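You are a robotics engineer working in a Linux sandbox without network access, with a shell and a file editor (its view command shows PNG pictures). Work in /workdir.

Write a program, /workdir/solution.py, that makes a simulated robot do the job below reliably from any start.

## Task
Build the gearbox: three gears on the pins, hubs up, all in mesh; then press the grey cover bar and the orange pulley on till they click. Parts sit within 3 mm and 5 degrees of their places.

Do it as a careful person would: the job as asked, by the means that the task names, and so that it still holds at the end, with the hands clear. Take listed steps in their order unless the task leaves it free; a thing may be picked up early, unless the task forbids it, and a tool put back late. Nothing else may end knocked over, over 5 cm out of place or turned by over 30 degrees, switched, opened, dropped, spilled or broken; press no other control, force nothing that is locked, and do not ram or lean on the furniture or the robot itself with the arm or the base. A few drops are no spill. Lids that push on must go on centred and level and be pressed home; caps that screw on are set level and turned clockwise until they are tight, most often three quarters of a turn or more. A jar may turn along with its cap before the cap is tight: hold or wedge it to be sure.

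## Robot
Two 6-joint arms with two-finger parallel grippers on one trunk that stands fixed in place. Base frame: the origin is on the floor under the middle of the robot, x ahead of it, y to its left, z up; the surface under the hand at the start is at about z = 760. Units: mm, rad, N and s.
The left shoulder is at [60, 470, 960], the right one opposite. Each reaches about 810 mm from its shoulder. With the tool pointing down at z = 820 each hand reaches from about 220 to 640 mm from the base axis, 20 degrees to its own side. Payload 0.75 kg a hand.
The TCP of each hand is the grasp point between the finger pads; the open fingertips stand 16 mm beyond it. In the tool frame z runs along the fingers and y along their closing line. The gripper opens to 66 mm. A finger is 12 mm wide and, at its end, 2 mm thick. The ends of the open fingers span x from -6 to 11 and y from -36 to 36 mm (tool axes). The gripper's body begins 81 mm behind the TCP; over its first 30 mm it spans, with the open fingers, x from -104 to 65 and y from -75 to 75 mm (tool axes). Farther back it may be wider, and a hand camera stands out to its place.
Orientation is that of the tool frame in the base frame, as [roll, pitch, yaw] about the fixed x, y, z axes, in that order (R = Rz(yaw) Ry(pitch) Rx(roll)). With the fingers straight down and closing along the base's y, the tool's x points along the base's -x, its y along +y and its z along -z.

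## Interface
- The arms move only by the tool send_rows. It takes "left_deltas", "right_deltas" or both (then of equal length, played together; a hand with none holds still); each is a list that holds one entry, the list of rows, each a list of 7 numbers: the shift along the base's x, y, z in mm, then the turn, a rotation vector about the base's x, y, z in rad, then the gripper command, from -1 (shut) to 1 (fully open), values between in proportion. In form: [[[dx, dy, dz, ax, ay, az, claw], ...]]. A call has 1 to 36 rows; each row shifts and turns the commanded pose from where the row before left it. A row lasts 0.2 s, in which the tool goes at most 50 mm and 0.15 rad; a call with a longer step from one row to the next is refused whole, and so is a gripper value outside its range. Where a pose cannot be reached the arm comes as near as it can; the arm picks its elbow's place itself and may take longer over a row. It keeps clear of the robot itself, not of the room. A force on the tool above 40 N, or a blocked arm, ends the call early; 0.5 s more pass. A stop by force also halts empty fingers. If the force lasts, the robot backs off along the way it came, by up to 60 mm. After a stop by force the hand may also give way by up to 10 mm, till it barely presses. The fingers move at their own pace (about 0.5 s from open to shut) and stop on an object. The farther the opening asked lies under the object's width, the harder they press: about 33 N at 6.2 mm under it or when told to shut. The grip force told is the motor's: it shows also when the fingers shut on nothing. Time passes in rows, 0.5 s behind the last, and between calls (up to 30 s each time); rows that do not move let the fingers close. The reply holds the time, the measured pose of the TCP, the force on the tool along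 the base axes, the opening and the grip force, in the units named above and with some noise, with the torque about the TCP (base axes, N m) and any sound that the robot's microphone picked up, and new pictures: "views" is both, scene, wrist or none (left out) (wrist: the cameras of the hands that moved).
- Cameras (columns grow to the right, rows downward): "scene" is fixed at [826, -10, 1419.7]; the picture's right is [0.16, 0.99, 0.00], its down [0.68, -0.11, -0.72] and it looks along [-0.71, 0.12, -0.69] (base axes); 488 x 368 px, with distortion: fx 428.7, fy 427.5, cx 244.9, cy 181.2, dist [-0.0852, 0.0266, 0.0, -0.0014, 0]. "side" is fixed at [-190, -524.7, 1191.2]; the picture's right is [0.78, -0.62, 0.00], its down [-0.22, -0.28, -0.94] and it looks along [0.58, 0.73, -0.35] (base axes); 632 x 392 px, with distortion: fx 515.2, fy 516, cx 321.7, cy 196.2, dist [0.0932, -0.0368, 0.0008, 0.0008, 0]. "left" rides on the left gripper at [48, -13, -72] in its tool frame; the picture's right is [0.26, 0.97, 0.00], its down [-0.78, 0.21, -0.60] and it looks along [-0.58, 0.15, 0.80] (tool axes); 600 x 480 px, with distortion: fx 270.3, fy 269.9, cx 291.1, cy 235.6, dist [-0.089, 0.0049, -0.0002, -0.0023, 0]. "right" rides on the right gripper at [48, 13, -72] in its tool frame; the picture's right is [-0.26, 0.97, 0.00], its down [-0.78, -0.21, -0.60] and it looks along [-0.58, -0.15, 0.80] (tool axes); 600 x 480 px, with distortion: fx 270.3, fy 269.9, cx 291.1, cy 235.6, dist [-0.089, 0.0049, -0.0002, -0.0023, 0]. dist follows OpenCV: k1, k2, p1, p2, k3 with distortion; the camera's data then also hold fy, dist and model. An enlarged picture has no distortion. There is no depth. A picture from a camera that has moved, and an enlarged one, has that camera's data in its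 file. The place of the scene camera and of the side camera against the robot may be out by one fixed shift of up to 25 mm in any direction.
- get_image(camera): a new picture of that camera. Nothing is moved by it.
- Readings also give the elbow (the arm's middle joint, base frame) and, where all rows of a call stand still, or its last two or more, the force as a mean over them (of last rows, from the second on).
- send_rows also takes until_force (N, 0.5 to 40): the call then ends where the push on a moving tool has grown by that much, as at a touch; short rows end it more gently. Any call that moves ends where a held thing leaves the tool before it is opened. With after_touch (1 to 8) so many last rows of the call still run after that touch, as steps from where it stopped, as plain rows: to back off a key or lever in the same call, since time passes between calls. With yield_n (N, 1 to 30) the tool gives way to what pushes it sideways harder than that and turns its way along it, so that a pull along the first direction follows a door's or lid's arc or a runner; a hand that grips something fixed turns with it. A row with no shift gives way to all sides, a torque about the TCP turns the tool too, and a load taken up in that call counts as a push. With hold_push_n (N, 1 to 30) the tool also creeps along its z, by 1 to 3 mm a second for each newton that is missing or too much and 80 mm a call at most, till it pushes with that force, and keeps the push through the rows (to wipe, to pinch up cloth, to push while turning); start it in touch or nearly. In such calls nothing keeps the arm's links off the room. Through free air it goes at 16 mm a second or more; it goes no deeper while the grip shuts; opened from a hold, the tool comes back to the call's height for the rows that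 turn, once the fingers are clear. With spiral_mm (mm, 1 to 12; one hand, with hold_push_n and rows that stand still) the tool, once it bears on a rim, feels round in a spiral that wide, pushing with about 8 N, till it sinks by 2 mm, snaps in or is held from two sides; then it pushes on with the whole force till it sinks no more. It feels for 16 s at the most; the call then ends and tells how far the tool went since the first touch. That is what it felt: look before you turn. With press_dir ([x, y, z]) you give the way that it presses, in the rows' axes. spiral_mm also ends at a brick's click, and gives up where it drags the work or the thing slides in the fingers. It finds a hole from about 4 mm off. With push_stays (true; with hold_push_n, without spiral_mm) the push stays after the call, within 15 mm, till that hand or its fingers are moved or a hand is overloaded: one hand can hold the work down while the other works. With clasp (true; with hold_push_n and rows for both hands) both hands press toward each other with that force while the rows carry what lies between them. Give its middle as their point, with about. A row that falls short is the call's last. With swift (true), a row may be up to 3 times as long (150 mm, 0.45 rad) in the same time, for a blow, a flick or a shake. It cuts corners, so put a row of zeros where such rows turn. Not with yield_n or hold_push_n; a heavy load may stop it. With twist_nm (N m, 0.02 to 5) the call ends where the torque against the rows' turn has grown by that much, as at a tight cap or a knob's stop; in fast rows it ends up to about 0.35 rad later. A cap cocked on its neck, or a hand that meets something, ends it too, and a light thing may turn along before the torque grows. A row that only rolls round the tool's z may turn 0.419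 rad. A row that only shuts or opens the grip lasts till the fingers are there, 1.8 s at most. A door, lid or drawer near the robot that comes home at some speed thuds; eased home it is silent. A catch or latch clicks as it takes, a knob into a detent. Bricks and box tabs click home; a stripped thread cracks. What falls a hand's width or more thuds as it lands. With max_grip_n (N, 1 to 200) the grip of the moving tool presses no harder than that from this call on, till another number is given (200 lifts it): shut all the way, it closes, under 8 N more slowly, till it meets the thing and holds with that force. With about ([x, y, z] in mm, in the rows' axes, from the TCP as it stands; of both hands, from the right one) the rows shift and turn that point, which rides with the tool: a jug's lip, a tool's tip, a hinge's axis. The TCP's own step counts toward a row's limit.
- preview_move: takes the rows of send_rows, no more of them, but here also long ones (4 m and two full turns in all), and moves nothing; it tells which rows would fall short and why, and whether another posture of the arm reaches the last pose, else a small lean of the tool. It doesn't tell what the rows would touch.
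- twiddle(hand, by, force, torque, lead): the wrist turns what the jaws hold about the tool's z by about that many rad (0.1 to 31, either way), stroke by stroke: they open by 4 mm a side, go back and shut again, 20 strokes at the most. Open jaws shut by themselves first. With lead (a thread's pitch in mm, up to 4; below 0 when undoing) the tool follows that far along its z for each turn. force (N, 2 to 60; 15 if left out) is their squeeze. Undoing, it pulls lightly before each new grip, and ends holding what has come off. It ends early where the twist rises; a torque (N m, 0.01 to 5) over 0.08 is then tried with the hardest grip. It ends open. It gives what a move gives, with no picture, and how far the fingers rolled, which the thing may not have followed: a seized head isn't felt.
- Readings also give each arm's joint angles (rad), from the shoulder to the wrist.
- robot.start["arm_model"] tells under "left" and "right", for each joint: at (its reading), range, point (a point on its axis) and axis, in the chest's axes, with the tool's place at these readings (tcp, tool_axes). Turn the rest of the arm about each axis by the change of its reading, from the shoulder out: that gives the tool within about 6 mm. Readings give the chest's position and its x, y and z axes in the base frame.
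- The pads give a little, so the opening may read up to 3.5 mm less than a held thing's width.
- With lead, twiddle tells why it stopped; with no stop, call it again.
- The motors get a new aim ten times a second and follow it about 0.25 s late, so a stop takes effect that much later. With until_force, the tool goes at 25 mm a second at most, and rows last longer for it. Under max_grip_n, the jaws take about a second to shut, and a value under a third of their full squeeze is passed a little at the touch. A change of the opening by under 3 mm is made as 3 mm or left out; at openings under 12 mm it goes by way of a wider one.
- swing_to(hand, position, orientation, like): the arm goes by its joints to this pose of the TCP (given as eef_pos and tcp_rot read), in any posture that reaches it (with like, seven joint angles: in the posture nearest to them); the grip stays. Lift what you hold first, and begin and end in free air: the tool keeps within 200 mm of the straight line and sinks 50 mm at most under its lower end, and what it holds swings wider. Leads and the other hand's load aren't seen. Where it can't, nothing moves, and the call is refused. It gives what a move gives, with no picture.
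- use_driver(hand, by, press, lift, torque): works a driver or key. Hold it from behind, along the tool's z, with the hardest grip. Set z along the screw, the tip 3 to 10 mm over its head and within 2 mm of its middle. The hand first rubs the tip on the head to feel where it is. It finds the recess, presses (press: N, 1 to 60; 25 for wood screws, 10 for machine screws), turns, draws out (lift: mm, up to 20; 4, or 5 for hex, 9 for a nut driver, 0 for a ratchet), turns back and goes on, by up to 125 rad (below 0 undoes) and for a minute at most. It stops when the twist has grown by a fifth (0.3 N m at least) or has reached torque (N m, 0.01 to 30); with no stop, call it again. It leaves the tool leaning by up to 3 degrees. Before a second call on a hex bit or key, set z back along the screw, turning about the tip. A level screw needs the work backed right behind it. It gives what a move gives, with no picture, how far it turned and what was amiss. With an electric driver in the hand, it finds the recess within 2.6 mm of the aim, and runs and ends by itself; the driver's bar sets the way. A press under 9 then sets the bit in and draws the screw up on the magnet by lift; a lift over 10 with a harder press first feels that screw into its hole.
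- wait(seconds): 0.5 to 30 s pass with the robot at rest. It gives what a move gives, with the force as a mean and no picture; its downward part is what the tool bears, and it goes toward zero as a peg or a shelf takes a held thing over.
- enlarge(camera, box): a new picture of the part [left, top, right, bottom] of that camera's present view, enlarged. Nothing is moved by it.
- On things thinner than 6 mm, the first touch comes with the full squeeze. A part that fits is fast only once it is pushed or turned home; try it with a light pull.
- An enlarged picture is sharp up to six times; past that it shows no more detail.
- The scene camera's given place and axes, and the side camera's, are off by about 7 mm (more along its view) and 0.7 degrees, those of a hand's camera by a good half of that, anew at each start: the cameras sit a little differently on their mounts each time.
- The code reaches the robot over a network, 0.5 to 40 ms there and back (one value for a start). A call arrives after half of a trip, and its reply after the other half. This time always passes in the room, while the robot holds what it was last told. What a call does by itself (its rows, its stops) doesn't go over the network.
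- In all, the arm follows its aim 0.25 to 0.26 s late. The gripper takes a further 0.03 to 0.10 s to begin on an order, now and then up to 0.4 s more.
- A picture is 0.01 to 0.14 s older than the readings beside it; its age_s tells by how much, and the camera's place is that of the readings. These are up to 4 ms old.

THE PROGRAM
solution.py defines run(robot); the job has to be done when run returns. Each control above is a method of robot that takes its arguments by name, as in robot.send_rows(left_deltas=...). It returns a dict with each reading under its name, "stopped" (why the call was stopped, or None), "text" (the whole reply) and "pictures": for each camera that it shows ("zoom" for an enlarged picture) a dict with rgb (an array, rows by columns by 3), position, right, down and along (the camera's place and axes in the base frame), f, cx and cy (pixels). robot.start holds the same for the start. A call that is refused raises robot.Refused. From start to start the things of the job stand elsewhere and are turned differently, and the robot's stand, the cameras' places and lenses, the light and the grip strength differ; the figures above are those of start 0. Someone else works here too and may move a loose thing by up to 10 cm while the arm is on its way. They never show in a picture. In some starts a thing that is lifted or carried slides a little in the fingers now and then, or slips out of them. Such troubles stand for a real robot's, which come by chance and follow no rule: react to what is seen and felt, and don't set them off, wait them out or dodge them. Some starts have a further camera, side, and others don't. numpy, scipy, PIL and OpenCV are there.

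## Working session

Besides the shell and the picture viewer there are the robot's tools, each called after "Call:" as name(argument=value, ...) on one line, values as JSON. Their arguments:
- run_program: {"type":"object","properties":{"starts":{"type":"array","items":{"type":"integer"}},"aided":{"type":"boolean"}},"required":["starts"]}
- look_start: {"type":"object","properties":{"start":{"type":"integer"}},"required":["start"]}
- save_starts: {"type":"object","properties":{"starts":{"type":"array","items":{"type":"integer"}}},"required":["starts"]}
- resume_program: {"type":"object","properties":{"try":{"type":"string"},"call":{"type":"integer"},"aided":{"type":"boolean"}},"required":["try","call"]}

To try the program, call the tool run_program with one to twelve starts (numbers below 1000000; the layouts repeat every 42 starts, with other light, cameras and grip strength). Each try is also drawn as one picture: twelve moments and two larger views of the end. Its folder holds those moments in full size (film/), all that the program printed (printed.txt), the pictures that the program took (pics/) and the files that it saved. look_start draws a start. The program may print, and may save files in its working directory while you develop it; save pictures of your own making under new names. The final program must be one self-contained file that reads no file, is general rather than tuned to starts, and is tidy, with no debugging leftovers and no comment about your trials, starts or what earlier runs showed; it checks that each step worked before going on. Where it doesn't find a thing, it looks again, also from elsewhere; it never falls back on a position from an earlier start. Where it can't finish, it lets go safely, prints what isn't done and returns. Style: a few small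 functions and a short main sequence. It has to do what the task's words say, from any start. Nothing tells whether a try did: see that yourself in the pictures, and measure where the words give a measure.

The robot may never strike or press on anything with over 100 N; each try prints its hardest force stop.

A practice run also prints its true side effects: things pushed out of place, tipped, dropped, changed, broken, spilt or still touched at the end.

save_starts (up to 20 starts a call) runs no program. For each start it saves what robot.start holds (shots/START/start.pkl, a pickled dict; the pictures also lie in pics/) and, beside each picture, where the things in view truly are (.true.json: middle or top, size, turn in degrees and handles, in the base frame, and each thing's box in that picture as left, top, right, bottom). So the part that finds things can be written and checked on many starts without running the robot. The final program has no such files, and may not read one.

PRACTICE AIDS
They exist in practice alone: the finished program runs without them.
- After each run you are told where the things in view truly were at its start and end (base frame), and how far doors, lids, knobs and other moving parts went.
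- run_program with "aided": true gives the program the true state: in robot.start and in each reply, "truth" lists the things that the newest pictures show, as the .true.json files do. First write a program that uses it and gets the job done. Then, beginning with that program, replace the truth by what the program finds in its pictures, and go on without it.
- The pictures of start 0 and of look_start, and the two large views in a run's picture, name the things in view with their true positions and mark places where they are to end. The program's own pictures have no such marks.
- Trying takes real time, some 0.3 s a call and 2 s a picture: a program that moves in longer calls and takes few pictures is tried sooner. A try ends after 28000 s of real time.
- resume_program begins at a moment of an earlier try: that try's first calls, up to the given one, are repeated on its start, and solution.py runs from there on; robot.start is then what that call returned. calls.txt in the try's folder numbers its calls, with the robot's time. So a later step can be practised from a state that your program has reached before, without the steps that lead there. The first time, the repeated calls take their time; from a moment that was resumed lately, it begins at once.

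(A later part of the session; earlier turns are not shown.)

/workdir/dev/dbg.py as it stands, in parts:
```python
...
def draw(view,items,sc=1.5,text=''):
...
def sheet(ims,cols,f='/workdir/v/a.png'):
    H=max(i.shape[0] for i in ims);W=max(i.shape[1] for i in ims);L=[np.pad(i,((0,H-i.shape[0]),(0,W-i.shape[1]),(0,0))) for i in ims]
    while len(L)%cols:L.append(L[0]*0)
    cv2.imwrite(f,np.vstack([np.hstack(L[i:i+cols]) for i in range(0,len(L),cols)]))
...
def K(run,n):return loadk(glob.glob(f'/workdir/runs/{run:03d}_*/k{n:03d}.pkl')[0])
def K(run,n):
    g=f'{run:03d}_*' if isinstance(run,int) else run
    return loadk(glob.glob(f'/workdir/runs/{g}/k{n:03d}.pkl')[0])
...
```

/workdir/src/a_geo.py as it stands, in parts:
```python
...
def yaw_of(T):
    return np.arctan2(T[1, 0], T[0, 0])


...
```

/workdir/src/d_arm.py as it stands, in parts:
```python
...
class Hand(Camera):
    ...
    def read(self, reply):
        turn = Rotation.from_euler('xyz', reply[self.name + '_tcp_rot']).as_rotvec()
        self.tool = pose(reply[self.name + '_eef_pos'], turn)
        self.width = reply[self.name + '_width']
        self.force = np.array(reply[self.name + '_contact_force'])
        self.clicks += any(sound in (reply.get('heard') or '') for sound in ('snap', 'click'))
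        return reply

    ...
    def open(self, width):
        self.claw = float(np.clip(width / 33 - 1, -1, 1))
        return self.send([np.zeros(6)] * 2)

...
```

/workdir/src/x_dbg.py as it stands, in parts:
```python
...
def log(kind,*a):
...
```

Call:
run_program(starts=[5,6,7,8,9,10], aided=true)

```text
start 5: the program ran to its end; ended at 479 s after 307 calls; force stops 0; side effects: none; picture: runs/028_start5/film.png
truly, at the start (base frame, mm): gearbox base middle [335.0, -58.0, 794.0], turned -92.0 degrees; white gear middle [320.0, -246.0, 768.0], turned 101.0 degrees; red gear middle [347.0, 115.0, 768.0], turned -179.0 degrees; blue gear middle [279.0, 184.0, 776.0], turned 75.0 degrees; cover bar middle [248.0, 47.0, 764.0], turned -105.0 degrees; pulley middle [445.0, -158.0, 766.0], turned 137.0 degrees; green practice board middle [495.0, -35.0, 774.0], turned -90.0 degrees; test button middle [526.0, 138.0, 780.0], slid to -0.0 (shut 0.0, open 2.0); steel board holder middle [495.0, -35.0, 767.0], turned -90.0 degrees; yellow battery tester middle [545.0, 155.0, 774.0], turned -94.0 degrees; soldering iron middle [561.0, -155.0, 799.0], turned -90.0 degrees; yellow bell button middle [552.0, 323.0, 779.0], slid to -0.0 (shut 0.0, open 2.0); soldering iron rest middle [560.0, -140.0, 783.0], turned -90.0 degrees; second bay contact spring middle [577.0, -4.0, 791.0], slid to -0.0 (shut 0.0, open 2.0); servo dial middle [552.0, 370.0, 790.0], turned to 0.0 degrees (shut 0.0, open 180.0); yellow propeller middle [650.0, 270.0, 806.0], turned to -0.0 degrees (shut 0.0, open 360.0)
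truly, at the end (base frame, mm): gearbox base middle [335.0, -58.0, 794.0], turned -92.0 degrees; white gear middle [336.0, -30.0, 800.0], turned 118.0 degrees; red gear middle [335.0, -59.0, 807.0], turned 163.0 degrees; blue gear middle [333.0, -92.0, 822.0], turned 125.0 degrees; cover bar middle [335.0, -58.0, 821.0], turned -92.0 degrees; pulley middle [333.0, -92.0, 832.0], turned 153.0 degrees; empty white reel middle [435.0, -595.0, 772.0], turned -70.0 degrees; servo dial middle [552.0, 370.0, 790.0], turned to 0.0 degrees (shut 0.0, open 180.0); kitchen scale tare button middle [524.0, -525.0, 779.0], slid to -0.0 (shut 0.0, open 2.0); board power switch middle [541.0, 457.0, 782.0], slid to 0.0 (shut 0.0, open 12.0); yellow bell button middle [552.0, 323.0, 779.0], slid to -0.0 (shut 0.0, open 2.0); soldering iron middle [561.0, -155.0, 799.0], turned -90.0 degrees; test button middle [526.0, 138.0, 780.0], slid to -0.0 (shut 0.0, open 2.0); experiment board middle [600.0, 360.0, 780.0], turned -87.0 degrees; kitchen scale middle [610.0, -470.0, 769.0], turned -90.0 degrees; top desk drawer middle [385.0, -519.0, 618.0], slid to 0.0 (shut 0.0, open 360.0)
truly, parts that move: test button slides from 0 (shut) to 2 (open) mm: -0 at the start, -0 to -0 on the way, -0 at the end; yellow bell button slides from 0 (shut) to 2 (open) mm: -0 at the start, -0 to -0 on the way, -0 at the end; second bay contact spring slides from 0 (shut) to 2 (open) mm: -0 at the start, -0 to -0 on the way, -0 at the end; servo dial turns from 0 (shut) to 180 (open) degrees: 0 at the start, 0 to 0 on the way, 0 at the end; yellow propeller turns from 0 (shut) to 360 (open) degrees: -0 at the start, -0 to -0 on the way, -0 at the end; board power switch slides from 0 (shut) to 12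 (open) mm: 0 at the start, 0 to 0 on the way, 0 at the end; top desk drawer slides from 0 (shut) to 360 (open) mm: 0 at the start, 0 to 0 on the way, 0 at the end; motor switch slides from 0 (shut) to 12 (open) mm: 0 at the start, 0 to 0 on the way, 0 at the end
c240 #113 heard: snap
c304 #140 heard: snap

start 6: the program ran to its end; ended at 570 s after 367 calls; force stops 0; side effects: none; picture: runs/028_start6/film.png
truly, at the start (base frame, mm): gearbox base middle [375.0, 47.0, 794.0], turned -71.0 degrees; white gear middle [341.0, -90.0, 768.0], turned 121.0 degrees; red gear middle [453.0, -134.0, 768.0], turned -93.0 degrees; blue gear middle [385.0, 208.0, 776.0], turned -134.0 degrees; cover bar middle [262.0, -11.0, 764.0], turned 79.0 degrees; pulley middle [397.0, -215.0, 766.0], turned 112.0 degrees; test button middle [526.0, 138.0, 780.0], slid to -0.0 (shut 0.0, open 2.0); yellow battery tester middle [545.0, 155.0, 774.0], turned -94.0 degrees; green practice board middle [495.0, -35.0, 774.0], turned -90.0 degrees; steel board holder middle [495.0, -35.0, 767.0], turned -90.0 degrees; soldering iron middle [561.0, -155.0, 799.0], turned -90.0 degrees; soldering iron rest middle [560.0, -140.0, 783.0], turned -90.0 degrees; yellow bell button middle [552.0, 323.0, 779.0], slid to -0.0 (shut 0.0, open 2.0); white battery charger middle [620.0, 15.0, 777.0], turned -88.0 degrees; servo dial middle [552.0, 370.0, 790.0], turned to 0.0 degrees (shut 0.0, open 180.0); yellow propeller middle [650.0, 270.0, 806.0], turned to -0.0 degrees (shut 0.0, open 360.0)
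truly, at the end (base frame, mm): gearbox base middle [376.0, 47.0, 794.0], turned -70.0 degrees; white gear middle [366.0, 73.0, 800.0], turned 82.0 degrees; red gear middle [376.0, 46.0, 807.0], turned -75.0 degrees; blue gear middle [388.0, 14.0, 822.0], turned -155.0 degrees; cover bar middle [376.0, 47.0, 821.0], turned -70.0 degrees; pulley middle [388.0, 14.0, 832.0], turned 129.0 degrees; servo dial middle [552.0, 370.0, 790.0], turned to 0.0 degrees (shut 0.0, open 180.0); empty white reel middle [435.0, -595.0, 772.0], turned -70.0 degrees; board power switch middle [541.0, 457.0, 782.0], slid to 0.0 (shut 0.0, open 12.0); yellow bell button middle [552.0, 323.0, 779.0], slid to -0.0 (shut 0.0, open 2.0); soldering iron middle [561.0, -155.0, 799.0], turned -90.0 degrees; experiment board middle [600.0, 360.0, 780.0], turned -87.0 degrees; test button middle [526.0, 138.0, 780.0], slid to -0.0 (shut 0.0, open 2.0); yellow battery tester middle [545.0, 155.0, 774.0], turned -94.0 degrees; top desk drawer middle [385.0, -519.0, 618.0], slid to 0.0 (shut 0.0, open 360.0); kitchen scale middle [610.0, -470.0, 769.0], turned -90.0 degrees
truly, parts that move: test button slides from 0 (shut) to 2 (open) mm: -0 at the start, -0 to -0 on the way, -0 at the end; yellow bell button slides from 0 (shut) to 2 (open) mm: -0 at the start, -0 to -0 on the way, -0 at the end; servo dial turns from 0 (shut) to 180 (open) degrees: 0 at the start, 0 to 0 on the way, 0 at the end; yellow propeller turns from 0 (shut) to 360 (open) degrees: -0 at the start, -0 to -0 on the way, -0 at the end; board power switch slides from 0 (shut) to 12 (open) mm: 0 at the start, 0 to 0 on the way, 0 at the end; motor switch slides from 0 (shut) to 12 (open) mm: 0 at the start, 0 to 0 on the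 way, 0 at the end; kitchen scale tare button slides from 0 (shut) to 2 (open) mm: -0 at the start, -0 to -0 on the way, -0 at the end; top desk drawer slides from 0 (shut) to 360 (open) mm: 0 at the start, 0 to 0 on the way, 0 at the end
c265 #119 heard: snap
c279 #123 the pulley is not where it was
c336 #152 the pulley is not on its seat
c362 #163 heard: snap

start 7: the program ran to its end; ended at 439 s after 289 calls; force stops 0; side effects: none; picture: runs/028_start7/film.png
truly, at the start (base frame, mm): gearbox base middle [393.0, -41.0, 794.0], turned -90.0 degrees; white gear middle [339.0, -285.0, 768.0], turned 40.0 degrees; red gear middle [456.0, 123.0, 768.0], turned -50.0 degrees; blue gear middle [392.0, 220.0, 776.0], turned -105.0 degrees; cover bar middle [278.0, 48.0, 764.0], turned 106.0 degrees; pulley middle [317.0, -204.0, 766.0], turned -98.0 degrees; tester contact spring middle [521.0, 182.0, 785.0], slid to -0.0 (shut 0.0, open 2.0); test button middle [526.0, 138.0, 780.0], slid to -0.0 (shut 0.0, open 2.0); yellow battery tester middle [545.0, 155.0, 774.0], turned -94.0 degrees; yellow bell button middle [552.0, 323.0, 779.0], slid to -0.0 (shut 0.0, open 2.0); servo dial middle [553.0, 369.0, 790.0], turned to 0.0 degrees (shut 0.0, open 180.0); first bay contact spring middle [576.0, 30.0, 791.0], slid to -0.0 (shut 0.0, open 2.0); yellow propeller middle [650.0, 270.0, 806.0], turned to -0.0 degrees (shut 0.0, open 360.0); green practice board middle [495.0, -35.0, 774.0], turned -90.0 degrees; motor switch middle [543.0, 419.0, 782.0], slid to 0.0 (shut 0.0, open 12.0); steel board holder middle [495.0, -35.0, 767.0], turned -90.0 degrees
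truly, at the end (base frame, mm): gearbox base middle [393.0, -40.0, 794.0], turned -90.0 degrees; white gear middle [393.0, -13.0, 800.0], turned 62.0 degrees; red gear middle [393.0, -41.0, 807.0], turned -67.0 degrees; blue gear middle [393.0, -74.0, 822.0], turned -180.0 degrees; cover bar middle [393.0, -40.0, 821.0], turned -90.0 degrees; pulley middle [393.0, -74.0, 832.0], turned -95.0 degrees; motor switch middle [543.0, 419.0, 782.0], slid to 0.0 (shut 0.0, open 12.0); servo dial middle [553.0, 369.0, 790.0], turned to 0.0 degrees (shut 0.0, open 180.0); empty white reel middle [435.0, -595.0, 772.0], turned -70.0 degrees; board power switch middle [541.0, 457.0, 782.0], slid to 0.0 (shut 0.0, open 12.0); yellow bell button middle [552.0, 323.0, 779.0], slid to -0.0 (shut 0.0, open 2.0); kitchen scale tare button middle [524.0, -525.0, 779.0], slid to -0.0 (shut 0.0, open 2.0); tester contact spring middle [521.0, 182.0, 785.0], slid to -0.0 (shut 0.0, open 2.0); soldering iron middle [561.0, -156.0, 799.0], turned -90.0 degrees; experiment board middle [600.0, 360.0, 780.0], turned -87.0 degrees; test button middle [526.0, 138.0, 780.0], slid to -0.0 (shut 0.0, open 2.0)
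truly, parts that move: tester contact spring slides from 0 (shut) to 2 (open) mm: -0 at the start, -0 to -0 on the way, -0 at the end; test button slides from 0 (shut) to 2 (open) mm: -0 at the start, -0 to -0 on the way, -0 at the end; yellow bell button slides from 0 (shut) to 2 (open) mm: -0 at the start, -0 to -0 on the way, -0 at the end; servo dial turns from 0 (shut) to 180 (open) degrees: 0 at the start, 0 to 0 on the way, 0 at the end; first bay contact spring slides from 0 (shut) to 2 (open) mm: -0 at the start, -0 to -0 on the way, -0 at the end; yellow propeller turns from 0 (shut) to 360 (open) degrees: -0 at the start, -0 to -0 on the way, -0 at the end; motor switch slides from 0 (shut) to 12 (open) mm: 0 at the start, 0 to 0 on the way, 0 at the end; board power switch slides from 0 (shut) to 12 (open) mm: 0 at the start, 0 to 0 on the way, 0 at the end
c226 #105 heard: snap
c284 #128 heard: snap

start 8: the program ran to its end; ended at 528 s after 332 calls; force stops 0; side effects: none; picture: runs/028_start8/film.png
truly, at the start (base frame, mm): gearbox base middle [402.0, 73.0, 794.0], turned -180.0 degrees; white gear middle [318.0, -177.0, 768.0], turned 144.0 degrees; red gear middle [460.0, -182.0, 768.0], turned -40.0 degrees; blue gear middle [339.0, 187.0, 776.0], turned 63.0 degrees; cover bar middle [259.0, 40.0, 764.0], turned 70.0 degrees; pulley middle [413.0, -103.0, 766.0], turned 176.0 degrees; test button middle [526.0, 138.0, 780.0], slid to -0.0 (shut 0.0, open 2.0); yellow battery tester middle [545.0, 155.0, 774.0], turned -94.0 degrees; green practice board middle [495.0, -35.0, 774.0], turned -90.0 degrees; steel board holder middle [495.0, -35.0, 767.0], turned -90.0 degrees; yellow bell button middle [552.0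, 323.0, 779.0], slid to -0.0 (shut 0.0, open 2.0); servo dial middle [553.0, 369.0, 790.0], turned to 0.0 degrees (shut 0.0, open 180.0); white battery charger middle [620.0, 15.0, 777.0], turned -88.0 degrees; yellow propeller middle [650.0, 270.0, 806.0], turned to -0.0 degrees (shut 0.0, open 360.0); soldering iron middle [561.0, -156.0, 799.0], turned -90.0 degrees; motor switch middle [543.0, 419.0, 782.0], slid to 0.0 (shut 0.0, open 12.0)
truly, at the end (base frame, mm): gearbox base middle [402.0, 73.0, 794.0], turned -180.0 degrees; white gear middle [430.0, 73.0, 800.0], turned 97.0 degrees; red gear middle [401.0, 73.0, 807.0], turned -46.0 degrees; blue gear middle [368.0, 73.0, 822.0], turned 58.0 degrees; cover bar middle [402.0, 73.0, 821.0], turned -180.0 degrees; pulley middle [368.0, 73.0, 832.0], turned 164.0 degrees; servo dial middle [553.0, 369.0, 790.0], turned to 0.0 degrees (shut 0.0, open 180.0); motor switch middle [543.0, 419.0, 782.0], slid to 0.0 (shut 0.0, open 12.0); yellow bell button middle [552.0, 323.0, 779.0], slid to -0.0 (shut 0.0, open 2.0); board power switch middle [541.0, 457.0, 782.0], slid to 0.0 (shut 0.0, open 12.0); empty white reel middle [435.0, -595.0, 772.0], turned -70.0 degrees; soldering iron middle [561.0, -156.0, 799.0], turned -90.0 degrees; test button middle [526.0, 138.0, 780.0], slid to -0.0 (shut 0.0, open 2.0); experiment board middle [600.0, 360.0, 780.0], turned -87.0 degrees; yellow battery tester middle [545.0, 155.0, 774.0], turned -94.0 degrees; top desk drawer middle [385.0, -519.0, 618.0], slid to 0.0 (shut 0.0, open 360.0)
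truly, parts that move: test button slides from 0 (shut) to 2 (open) mm: -0 at the start, -0 to -0 on the way, -0 at the end; yellow bell button slides from 0 (shut) to 2 (open) mm: -0 at the start, -0 to -0 on the way, -0 at the end; servo dial turns from 0 (shut) to 180 (open) degrees: 0 at the start, 0 to 0 on the way, 0 at the end; yellow propeller turns from 0 (shut) to 360 (open) degrees: -0 at the start, -0 to -0 on the way, -0 at the end; motor switch slides from 0 (shut) to 12 (open) mm: 0 at the start, 0 to 0 on the way, 0 at the end; board power switch slides from 0 (shut) to 12 (open) mm: 0 at the start, 0 to 0 on the way, 0 at the end; tester contact spring slides from 0 (shut) to 2 (open) mm: -0 at the start, -0 to -0 on the way, -0 at the end; top desk drawer slides from 0 (shut) to 360 (open) mm: 0 at the start, 0 to 0 on the way, 0 at the end
c200 #92 the cover bar is not in the hand
c268 #127 heard: snap
c328 #152 heard: snap

start 9: the program ran to its end; ended at 673 s after 427 calls; force stops 0; side effects: none; picture: runs/028_start9/film.png
truly, at the start (base frame, mm): gearbox base middle [480.0, 3.0, 794.0], turned -74.0 degrees; white gear middle [450.0, -161.0, 768.0], turned -129.0 degrees; red gear middle [358.0, 153.0, 768.0], turned -91.0 degrees; blue gear middle [422.0, -237.0, 776.0], turned -173.0 degrees; cover bar middle [359.0, -60.0, 764.0], turned -100.0 degrees; pulley middle [526.0, -227.0, 766.0], turned 46.0 degrees; green practice board middle [595.0, -35.0, 774.0], turned -90.0 degrees; steel board holder middle [595.0, -35.0, 767.0], turned -90.0 degrees; soldering iron middle [661.0, -156.0, 799.0], turned -90.0 degrees; soldering iron rest middle [660.0, -140.0, 783.0], turned -90.0 degrees; test button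 middle [626.0, 138.0, 780.0], slid to -0.0 (shut 0.0, open 2.0); white battery charger middle [720.0, 15.0, 777.0], turned -88.0 degrees; yellow battery tester middle [645.0, 155.0, 774.0], turned -94.0 degrees
truly, at the end (base frame, mm): gearbox base middle [480.0, 0.0, 794.0], turned -75.0 degrees; white gear middle [473.0, 27.0, 800.0], turned -95.0 degrees; red gear middle [480.0, -1.0, 807.0], turned -112.0 degrees; blue gear middle [489.0, -32.0, 822.0], turned -140.0 degrees; cover bar middle [480.0, 0.0, 821.0], turned -75.0 degrees; pulley middle [489.0, -32.0, 832.0], turned 70.0 degrees; empty white reel middle [535.0, -595.0, 772.0], turned -70.0 degrees; servo dial middle [653.0, 369.0, 790.0], turned to 0.0 degrees (shut 0.0, open 180.0)
truly, parts that move: test button slides from 0 (shut) to 2 (open) mm: -0 at the start, -0 to -0 on the way, -0 at the end; servo dial turns from 0 (shut) to 180 (open) degrees: 0 at the start, 0 to 0 on the way, 0 at the end; spray head slides from 0 (shut) to 5 (open) mm: -0 at the start, -0 to -0 on the way, -0 at the end; tester contact spring slides from 0 (shut) to 2 (open) mm: -0 at the start, -0 to -0 on the way, -0 at the end; top desk drawer slides from 0 (shut) to 360 (open) mm: 0 at the start, 0 to 0 on the way, 0 at the end; kitchen scale tare button slides from 0 (shut) to 2 (open) mm: -0 at the start, -0 to -0 on the way, -0 at the end; motor switch slides from 0 (shut) to 12 (open) mm: 0 at the start, 0 to 0 on the way, 0 at the end; yellow bell button slides from 0 (shut) to 2 (open) mm: -0 at the start, -0 to -0 on the way, -0 at the end
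c17 #5 the base is not where it was
c115 #60 the white gear is not on its seat
c272 #145 the right hand does not settle
c351 #192 heard: snap
c422 #223 heard: snap

start 10: the program ran to its end; ended at 633 s after 390 calls; force stops 0; side effects: none; picture: runs/028_start10/film.png
truly, at the start (base frame, mm): gearbox base middle [481.0, -90.0, 794.0], turned -88.0 degrees; white gear middle [324.0, -41.0, 768.0], turned 80.0 degrees; red gear middle [470.0, 206.0, 768.0], turned 8.0 degrees; blue gear middle [430.0, 334.0, 776.0], turned -132.0 degrees; cover bar middle [382.0, 89.0, 764.0], turned -93.0 degrees; pulley middle [467.0, 110.0, 766.0], turned -153.0 degrees; soldering iron middle [611.0, -5.0, 799.0], turned -90.0 degrees; green practice board middle [545.0, 115.0, 774.0], turned -90.0 degrees; soldering iron rest middle [610.0, 10.0, 783.0], turned -90.0 degrees; steel board holder middle [545.0, 115.0, 767.0], turned -90.0 degrees; test button middle [576.0, 288.0, 780.0], slid to -0.0 (shut 0.0, open 2.0); kitchen scale tare button middle [574.0, -375.0, 779.0], slid to -0.0 (shut 0.0, open 2.0); yellow battery tester middle [595.0, 305.0, 774.0], turned -94.0 degrees; empty white reel middle [485.0, -445.0, 772.0], turned -70.0 degrees
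truly, at the end (base frame, mm): gearbox base middle [480.0, -91.0, 794.0], turned -89.0 degrees; white gear middle [479.0, -63.0, 800.0], turned 64.0 degrees; red gear middle [480.0, -92.0, 807.0], turned -68.0 degrees; blue gear middle [481.0, -125.0, 822.0], turned 161.0 degrees; cover bar middle [480.0, -91.0, 821.0], turned -89.0 degrees; pulley middle [481.0, -125.0, 832.0], turned 167.0 degrees; empty white reel middle [485.0, -445.0, 772.0], turned -70.0 degrees; tester contact spring middle [571.0, 332.0, 785.0], slid to -0.0 (shut 0.0, open 2.0); test button middle [576.0, 288.0, 780.0], slid to -0.0 (shut 0.0, open 2.0); mug middle [580.0, -520.0, 807.0], turned -120.0 degrees; top desk drawer middle [435.0, -369.0, 618.0], slid to 0.0 (shut 0.0, open 360.0); yellow battery tester middle [595.0, 305.0, 774.0], turned -94.0 degrees; yellow bell button middle [602.0, 473.0, 779.0], slid to -0.0 (shut 0.0, open 2.0); servo dial middle [602.0, 520.0, 790.0], turned to 0.0 degrees (shut 0.0, open 180.0); green practice board middle [545.0, 115.0, 774.0], turned -90.0 degrees; steel board holder middle [545.0, 115.0, 767.0], turned -90.0 degrees
truly, parts that move: test button slides from 0 (shut) to 2 (open) mm: -0 at the start, -0 to -0 on the way, -0 at the end; kitchen scale tare button slides from 0 (shut) to 2 (open) mm: -0 at the start, -0 to -0 on the way, -0 at the end; yellow bell button slides from 0 (shut) to 2 (open) mm: -0 at the start, -0 to -0 on the way, -0 at the end; servo dial turns from 0 (shut) to 180 (open) degrees: 0 at the start, 0 to 0 on the way, 0 at the end; motor switch slides from 0 (shut) to 12 (open) mm: 0 at the start, 0 to 0 on the way, 0 at the end; top desk drawer slides from 0 (shut) to 360 (open) mm: 0 at the start, 0 to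 0 on the way, 0 at the end; soldering switch slides from 0 (shut) to 12 (open) mm: 0 at the start, 0 to 0 on the way, 0 at the end; spray head slides from 0 (shut) to 5 (open) mm: -0 at the start, -0 to -0 on the way, -0 at the end
c290 #132 heard: snap
c386 #169 heard: snap
```

```bash
cd /workdir && cat > dev/ctx.sh <<'EOF'
#!/bin/sh
# ctx.sh RUN before after : lines round each trouble
grep -B${2:-6} -A${3:-3} -E "trouble|limit" /workdir/runs/$1/log.txt | cut -c1-200
EOF
chmod +x dev/ctx.sh; for s in 6 8 9; do echo == $s; dev/ctx.sh 028_start$s 7 3; done; grep -h -B3 -A1 "heard: snap" runs/028_start*/log.txt | grep press | cut -c1-100
```

```text
== 6
c261 #119 settle 0 [0.1 0.8 0.2] [ 0.5 -1.   2.4] q 0.86
c263 #119 press 12 [-0.4  2.  13.3] [-0.12  0.41 -7.19] q 
c264 #119 press 20 [-2.   1.8 19.5] [ 0.1   0.34 -7.29] q 
c265 #119 heard heard: snap q 
c265 #119 press 26 [-1.5  4.1 27.8] [ 0.27  0.34 -8.3 ] q 
c272 #121 survey [377.45  46.51 760.  ] [  0.     0.   -70.41] {'pulley': array([ 400., -216.,  758.])} q 0.92 0.95
c272 #121 plan pulley right 0.3 0.5 q 
c279 #123 trouble: the pulley is not where it was q 0.96 0.00
c285 #126 survey [377.55  46.42 760.  ] [  0.    0.  -70.4] {'pulley': array([ 447., -194.,  758.])} q 0.92 0.00 0.94
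c285 #126 plan pulley right 0.3 0.0 q 
c292 #128 settle 24.0 [ -5.1  -1.2 -21.8] [-0.4 -0.7  2.4] q 0.95 0.88
--
c313 #139 settle 0 [1.8 0.5 1.2] [1.1 2.2 2.1] q 
c316 #141 watch rel [ 1.1  1.  22.5] [-0.2 -0.1] yaw 90.6 F [0.  2.5 1.7] true [ 1.   0.6 22. ] 0 q 0.95 0.88
c316 #141 settle 0 [-1.5  1.1 -1.2] [0.  2.5 1.7] q 
c319 #143 watch rel [ 0.1 -0.6 19.8] [0.  0.4] yaw 90.4 F [0.1 0.6 2.2] true [-0.3 -1.2 20. ] 0 q 0.94 0.85
c319 #143 settle 0 [ 0.3 -0.6  1.2] [0.1 0.6 2.2] q 
c322 #145 watch rel [-1.2 -0.4  9.5] [ 0.1 -0.3] yaw 90.1 F [1.  3.7 1.8] true [-1.6 -0.9  9. ] 1 q 0.93 0.91
c325 #147 watch rel [-0.1 -0.5  1.3] [ 0.  -0.4] yaw 90.2 F [0.4 1.1 4.6] true [-0.8 -0.4  1. ] 1 q 0.94 0.88
c336 #152 trouble: the pulley is not on its seat q 0.51 0.22 0.24 0.22 0.20
c341 #154 survey [377.43  46.46 760.  ] [  0.     0.   -70.41] {'pulley': array([388.,  15., 830.])} q 0.79 0.93
c350 #160 placed pulley [0.14 0.36 1.71] [-0.06  0.16 -0.  ] q 0.62 0.22 0.26 0.31 0.28 0.93
c356 #162 settle 10 [ 4.3  1.3 -3.4] [ 1.1 -1.2  2.3] q 0.73 0.76
== 8
c180 #84 placed blue gear [ 0.04 -0.23  0.9 ] [-0.03 -0.01  3.25] q 0.78 0.89
c185 #87 survey [404.36  78.78 760.  ] [  0.     0.   179.95] {'cover bar': array([263.,  44., 763.]), 'pulley': array([415., -99., 761.])} q 0.91 0.92 0.92
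c185 #87 plan cover bar left 0.0 -0.8 q 
c192 #89 settle 20.0 [ -0.6   1.3 -20.6] [-0.2 -0.6  2.4] q 0.94 0.89
c194 #90 settle 6 [ 0.8 -1.4 -5.2] [-1.4  2.9  2.2] q 0.84
c196 #91 settle 0 [-0.8  0.2 -0.2] [-1.2  1.8  3.1] q 0.82
c200 #92 said stopped in row 6 (left hand): the held thing left the tool q 0.87
c200 #92 trouble: the cover bar is not in the hand q 
c210 #99 survey [404.39  78.73 760.  ] [  0.     0.   179.96] {'cover bar': array([257.,  68., 761.]), 'pulley': array([415., -99., 761.])} q 0.88 0.39 0.20 0.50 0.44 0.88 0.95
c210 #99 plan cover bar left 0.0 -1.3 q 
c217 #101 settle 20.0 [  0.    4.3 -26.3] [0.5 0.6 2.4] q 0.93 0.89
== 9
c3 #-1 fingers 370 0.94 [ 0.1 -1.4 21.4] q 
c6 #-1 fingers 370 0.92 [-2.2  8.7 20.7] q 
c17 #5 trouble: the base is not where it was q 0.81 0.27 0.23 0.30 0.19 0.18
c32 #13 survey [489.33 -15.75 760.  ] [  0.     0.   -73.87] {'white gear': array([ 461., -182.,  781.]), 'red gear': array([364., 138., 768.]), 'blue gear': array([ 432., -256.,  777.]), 'cover bar':
c32 #13 plan white gear right 0.5 -0.5 q 
c39 #15 settle 28.0 [-14.2   0.2 -29.5] [0.1 0.4 3.6] q 0.96 0.97
--
c92 #47 watch rel [-1.  -2.5 39.5] [1.1 0.1] yaw 119.2 F [1.3 1.1 2.2] true [-1.  -3.2 39. ] 1 q 0.68 0.78
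c92 #47 settle 0 [ 1.1 -2.5 -0.1] [1.3 1.1 2.2] q 
c95 #49 watch rel [ 0.6 -1.  40.3] [0.8 0.1] yaw 119.1 F [0.4 0.2 2.4] true [ 0.5 -1.9 40. ] 1 q 0.71 0.73
c95 #49 settle 0 [-0.7 -1.   0. ] [0.4 0.2 2.4] q 
c98 #51 watch rel [-0.5 -0.  26.3] [ 1.4 -0.2] yaw 119.4 F [1.5 2.9 3. ] true [-0.2 -1.1 26. ] 1 q 0.73 0.74
c101 #53 watch rel [-0.4  0.3 11.5] [ 1.3 -0.2] yaw 119.4 F [-2.4 -1.2  1.8] true [ 0.5 -0.5 11. ] 1 q 0.69 0.74
c104 #55 watch rel [-0.3  0.1  0.5] [ 1.2 -0.2] yaw 119.4 F [-0.2  1.6  3.4] true [ 0.5 -0.5  0. ] 1 q 0.76 0.78
c115 #60 trouble: the white gear is not on its seat q 0.33 0.23 0.23 0.16 0.16
c124 #66 survey [489.38 -15.76 760.  ] [  0.     0.   -73.89] {'white gear': array([483.,   8., 812.]), 'red gear': array([364., 137., 769.]), 'blue gear': array([ 432., -256.,  776.]), 'cover bar': a
c129 #68 placed white gear [-0.51 -0.74  1.27] [-0.13  0.19  3.93] q 0.77 0.88
c136 #73 survey [489.35 -15.73 760.  ] [  0.     0.   -73.89] {'red gear': array([364., 137., 769.]), 'blue gear': array([ 432., -256.,  776.]), 'cover bar': array([369., -81., 778.]), 'pulley': array
--
c263 #136 settle 0 [ 1.8  0.6 -0. ] [-2.3 -1.9 -1.2] q 
c266 #139 watch rel [ 0.3 -2.1 25.5] [0.  0.1] yaw -0.4 F [-3.  -2.2  0.5] true [ 1.2 -2.9 24.5] 0 q 0.89 0.92 0.72
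c266 #139 settle 0 [ 2.8 -1.4  1.9] [-3.  -2.2  0.5] q 
c269 #142 watch rel [ 0.3 -1.6 32. ] [ 0.1 -0. ] yaw 0.1 F [ 6.7  6.3 -2.3] true [ 0.6 -2.2 31.5] 0 q 0.93 0.92 0.70
c269 #142 settle 0 [-0.6 -1.1 -3.7] [ 6.7  6.3 -2.3] q 
c272 #145 watch rel [-1.2 -1.5 37.6] [-0.1  0.2] yaw -0.2 F [ 4.1  3.5 -2.8] true [-0.8 -2.1 37.5] 0 q 0.89 0.91 0.73
c272 #145 settle 0 [-2.6  0.2 -8.9] [ 4.1  3.5 -2.8] q 
c272 #145 trouble: the right hand does not settle q 
c296 #158 survey [487.25   6.   760.  ] [  0.    0.  -75.6] {'pulley': array([ 537., -246.,  779.])} q 0.12 0.18 0.14 0.31 0.27 0.13 0.84 0.93
c306 #163 watch rel [-3.  -2.2 49.3] [0.2 0.5] yaw -0.1 F [ 8.8  7.2 -2.4] true [-3.  -2.6 48.5] 0 q 0.83 0.70 0.92 0.89 0.70
c309 #166 watch rel [ 1.1 -2.5 65.4] [ 0.7 -0.6] yaw 0.3 F [-5.  -3.3  0.5] true [ 1.2 -2.9 64.5] 1 q 0.93 0.94 0.74
c287 #132 press 12 [-1.7 -1.  14. ] [ 1.34  0.06 -6.85] q 
c288 #132 press 20 [-4.3 -3.5 21.3] [ 1.75  0.06 -7.01] q 
c289 #132 press 26 [-6.5 -4.3 27.7] [ 1.93  0.   -7.14] q 
c290 #132 press 30 [-7.1 -6.9 32.7] [ 1.48  0.04 -8.03] q 
c384 #169 press 12 [-2.4 -1.7 13.8] [ 1.7   0.28 -5.54] q 
c385 #169 press 20 [-3.5 -1.9 21.4] [ 1.97  0.55 -5.72] q 
c386 #169 press 26 [-7.2 -4.6 26.2] [ 1.89  0.06 -6.91] q 
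c238 #113 press 12 [-0.9  1.6 14. ] [ 0.25  0.59 -7.74] q 
c239 #113 press 20 [-2.5 -3.4 21. ] [ 0.37  0.63 -7.86] q 
c240 #113 press 26 [-11.3 -13.8  23.7] [-0.05  0.65 -8.95] q 
c303 #140 press 12 [-0.4  0.3 13.6] [ 0.34  0.23 -7.56] q 
c304 #140 press 20 [-2.2 -2.  21.8] [ 0.18  0.39 -8.68] q 
c263 #119 press 12 [-0.4  2.  13.3] [-0.12  0.41 -7.19] q 
c264 #119 press 20 [-2.   1.8 19.5] [ 0.1   0.34 -7.29] q 
c265 #119 press 26 [-1.5  4.1 27.8] [ 0.27  0.34 -8.3 ] q 
c360 #163 press 12 [-2.2  4.2 13.4] [-0.53 -1.29 -6.64] q 
c361 #163 press 20 [-2.1  4.1 20.7] [-0.19 -1.68 -6.59] q 
c362 #163 press 26 [-7.6 10.9 23.7] [-0.4  -1.13 -7.52] q 
c224 #105 press 12 [-2.  -1.6 13.6] [ 0.22  0.39 -7.38] q 
c225 #105 press 20 [-2.2 -2.  19.7] [ 0.37  0.45 -7.49] q 
c226 #105 press 26 [-7.2 -8.9 25.1] [ 0.31 -0.24 -8.51] q 
c282 #128 press 12 [ 0.  -0.2 13.7] [ 1.65  0.81 -7.37] q 
c283 #128 press 20 [-4.2 -5.9 22. ] [ 2.12  0.99 -7.49] q 
c284 #128 press 26 [-6.1 -6.7 26.2] [ 1.63  0.76 -8.6 ] q 
c266 #127 press 12 [-2.9  3.3 13.7] [ 0.23 -1.68 -7.2 ] q 
c267 #127 press 20 [-3.7  5.  21.2] [ 0.43 -1.79 -7.35] q 
c268 #127 press 26 [-1.4  3.5 26.7] [ 0.09 -1.59 -8.32] q 
c327 #152 press 12 [ 0.5  0.7 13.2] [ 0.97 -0.89 -7.71] q 
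c328 #152 press 20 [-2.2  4.  20.4] [ 1.13 -1.28 -8.64] q 
c348 #192 press 12 [-4.1  5.2 14.5] [ 3.4  -2.44 -5.84] q 
c349 #192 press 20 [-6.9  7.  19.9] [ 4.97 -3.99 -6.16] q 
c350 #192 press 26 [-6.2  8.3 26.9] [ 5.36 -4.11 -6.23] q 
c351 #192 press 30 [-6.6  8.6 31.9] [ 5.48 -4.05 -7.05] q 
c420 #223 press 12 [-1.8 -0.9 13.2] [ 0.74  2.38 -3.76] q 
c421 #223 press 20 [-5.6 -4.4 21.3] [ 4.05  4.99 -3.42] q 
c422 #223 press 26 [-8.6 -7.4 26.9] [ 9.14  7.47 -2.22] q 
```

```bash
cd /workdir && grep -E "^c(2[3-9][0-9]|3[0-5][0-9]|41[0-9]) " runs/028_start9/log.txt | cut -c1-150; cat > /tmp/t.py <<'EOF'
exec(open('/workdir/dev/reg3.py').read())
ims=[]
for run,n in (('028_start9',1),('028_start9',2),('028_start9',56),('028_start9',57),('028_start6',148),('028_start6',155)):
    v,sh,k=K(run,n);ims.append(draw(v,[(sh,k['T'])],.8));print(run,n,k['T0'][:3,3],k['T'][:3,3],np.degrees(yaw_of(k['T0'])),np.degrees(yaw_of(k['T'])),k['q'])
sheet(ims,3)
EOF
python3 /tmp/t.py
```

```text
c231 #119 survey [489.51 -15.69 760.  ] [  0.     0.   -73.83] {'cover bar': array([369., -81., 779.]), 'pulley': array([ 536., -246.,  779.])} q 0.88
c231 #119 plan cover bar right 0.5 0.5 q 
c238 #121 settle 20.0 [ -5.5  -0.4 -20.6] [-2.7 -3.1  2.5] q 0.94 0.90
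c240 #122 settle 6 [-3.  -2.2 -6. ] [-1.7 -1.2  2.5] q 0.94
c242 #123 settle 0 [ 2.  -1.2  0.3] [-5.  -4.6  6.5] q 0.93
c244 #124 settle 0 [ 0.1 -0.2  0.8] [-2.1 -2.   2.5] q 0.91
c257 #130 watch rel [-7.1 -4.2 38.2] [-0.1  1.9] yaw -0.3 F [-5.1 -4.6  0. ] true [-6.7 -4.5 37.5] 2 q 0.94 0.84 0.70 0.92 0.88 0.69
c260 #133 watch rel [ 0.1  5.4 28.2] [-0.4 -0.2] yaw 0.3 F [-1.9 -1.1 -1. ] true [ 0.3  4.2 27.5] 0 q 0.88 0.93 0.67
c260 #133 settle 8 [-4.   2.8  2.5] [-1.9 -1.1 -1. ] q 
c263 #136 watch rel [-1.4 -1.1 27.6] [-0.6  0.1] yaw 0.1 F [-2.3 -1.9 -1.2] true [-0.8 -2.1 27.5] 1 q 0.87 0.90 0.71
c263 #136 settle 0 [ 1.8  0.6 -0. ] [-2.3 -1.9 -1.2] q 
c266 #139 watch rel [ 0.3 -2.1 25.5] [0.  0.1] yaw -0.4 F [-3.  -2.2  0.5] true [ 1.2 -2.9 24.5] 0 q 0.89 0.92 0.72
c266 #139 settle 0 [ 2.8 -1.4  1.9] [-3.  -2.2  0.5] q 
c269 #142 watch rel [ 0.3 -1.6 32. ] [ 0.1 -0. ] yaw 0.1 F [ 6.7  6.3 -2.3] true [ 0.6 -2.2 31.5] 0 q 0.93 0.92 0.70
c269 #142 settle 0 [-0.6 -1.1 -3.7] [ 6.7  6.3 -2.3] q 
c272 #145 watch rel [-1.2 -1.5 37.6] [-0.1  0.2] yaw -0.2 F [ 4.1  3.5 -2.8] true [-0.8 -2.1 37.5] 0 q 0.89 0.91 0.73
c272 #145 settle 0 [-2.6  0.2 -8.9] [ 4.1  3.5 -2.8] q 
c272 #145 trouble: the right hand does not settle q 
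c296 #158 survey [487.25   6.   760.  ] [  0.    0.  -75.6] {'pulley': array([ 537., -246.,  779.])} q 0.12 0.18 0.14 0.31 0.27 0.13 0.84 0.93
c306 #163 watch rel [-3.  -2.2 49.3] [0.2 0.5] yaw -0.1 F [ 8.8  7.2 -2.4] true [-3.  -2.6 48.5] 0 q 0.83 0.70 0.92 0.89 0.70
c309 #166 watch rel [ 1.1 -2.5 65.4] [ 0.7 -0.6] yaw 0.3 F [-5.  -3.3  0.5] true [ 1.2 -2.9 64.5] 1 q 0.93 0.94 0.74
c309 #166 settle 8 [-16.3  -2.2 -33.2] [-5.  -3.3  0.5] q 
c312 #169 watch rel [ 3.5  1.5 11. ] [ 0.1 -0.5] yaw 0.5 F [-1.2 -1.8 10. ] true [ 2.9  1.2 10.5] 0 q 0.90 0.87 0.75
c312 #169 settle 0 [ 5.4 -2.  17. ] [-1.2 -1.8 10. ] q 
c315 #172 watch rel [ 1.2  0.9 16.4] [-0.4  0. ] yaw 0.4 F [1.6 1.1 2.4] true [ 0.8  0.7 15.5] 1 q 0.91 0.91 0.67
c315 #172 settle 0 [ 4.4 -0.5 11.3] [1.6 1.1 2.4] q 
c318 #175 watch rel [ 1.3  0.  23.6] [-0.2  0. ] yaw -0.1 F [0.7 0.9 1.5] true [ 1.4 -0.1 23.5] 0 q 0.89 0.93 0.73
c318 #175 settle 0 [ 1.6 -1.1  4.7] [0.7 0.9 1.5] q 
c321 #178 watch rel [ 0.4 -1.  27.7] [-0.2  0.1] yaw -0.1 F [0.4 1.4 2.5] true [ 0.7 -0.8 27.5] 0 q 0.92 0.89 0.74
c321 #178 settle 0 [ 0.9 -0.9  0.4] [0.4 1.4 2.5] q 
c324 #181 watch rel [ 2.3 -1.2 11. ] [ 0.1 -0. ] yaw -0.2 F [1.6 1.1 7.2] true [ 2.7 -1.6 10.5] 0 q 0.89 0.91 0.78
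c327 #184 watch rel [ 2.7 -1.2 11. ] [ 0.1 -0.1] yaw -0.3 F [-3.8 -2.3  9.7] true [ 2.7 -1.6 10.5] 0 q 0.91 0.92 0.76
c328 #184 said the right tool went since the first touch: [-2.6, -3.3, -10.0] / stopped in row 12 (right hand): it sank and bears again, or is held fr
c330 #187 watch rel [-0.2  0.3  1.4] [ 0.2 -0.1] yaw 0.3 F [7.3 5.3 2.8] true [0.  0.  0.5] 0 q 0.85 0.87 0.80
c338 #189 placed cover bar [ 0.92  0.83 -0.7 ] [ 0.24 -0.29 -0.29] q 0.77 0.88
c344 #191 settle 10 [-5.  -0.6 -8.4] [ 0.5 -0.4  3. ] q 0.76 0.76
c346 #192 settle 0 [1.2 0.6 0.2] [-0.8  0.9  2.2] q 0.77
c348 #192 press 12 [-4.1  5.2 14.5] [ 3.4  -2.44 -5.84] q 
c349 #192 press 20 [-6.9  7.  19.9] [ 4.97 -3.99 -6.16] q 
c350 #192 press 26 [-6.2  8.3 26.9] [ 5.36 -4.11 -6.23] q 
c351 #192 heard heard: snap q 
c351 #192 press 30 [-6.6  8.6 31.9] [ 5.48 -4.05 -7.05] q 
c410 #220 placed pulley [0.01 0.42 2.  ] [-0.65 -0.34  0.  ] q 0.67 0.91
c416 #222 settle 10 [-3.  -0.4 -7.1] [-0.2  2.3  1.9] q 0.68 0.70
c418 #223 settle 0 [0.9 0.1 0.4] [1.1 0.3 2.6] q 0.67
028_start9 1 [470.33 -14.96 760.  ] [468.22 -15.77 761.48] -69.87549110629996 -74.83733129169329 0.27111111111111114
028_start9 2 [486.47 -38.4  760.  ] [486.4  -31.16 765.11] -65.8647865403842 -62.86322844448184 0.22811059907834103
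028_start9 56 [470.88  24.28 760.  ] [472.72  18.95 757.31] -74.06452090915789 -70.30590993684443 0.3333333333333333
028_start9 57 [463.47  50.24 760.  ] [448.74  41.04 777.75] -82.08593004098941 105.13028583894267 0.23
028_start6 148 [384.67  52.56 760.  ] [375.09  49.49 764.72] -65.97525461392348 -68.48129908260398 0.5102880658436214
028_start6 155 [388.73  50.48 760.  ] [380.66  44.93 759.41] -70.40870294029627 -69.70986427425491 0.6209677419354839
```

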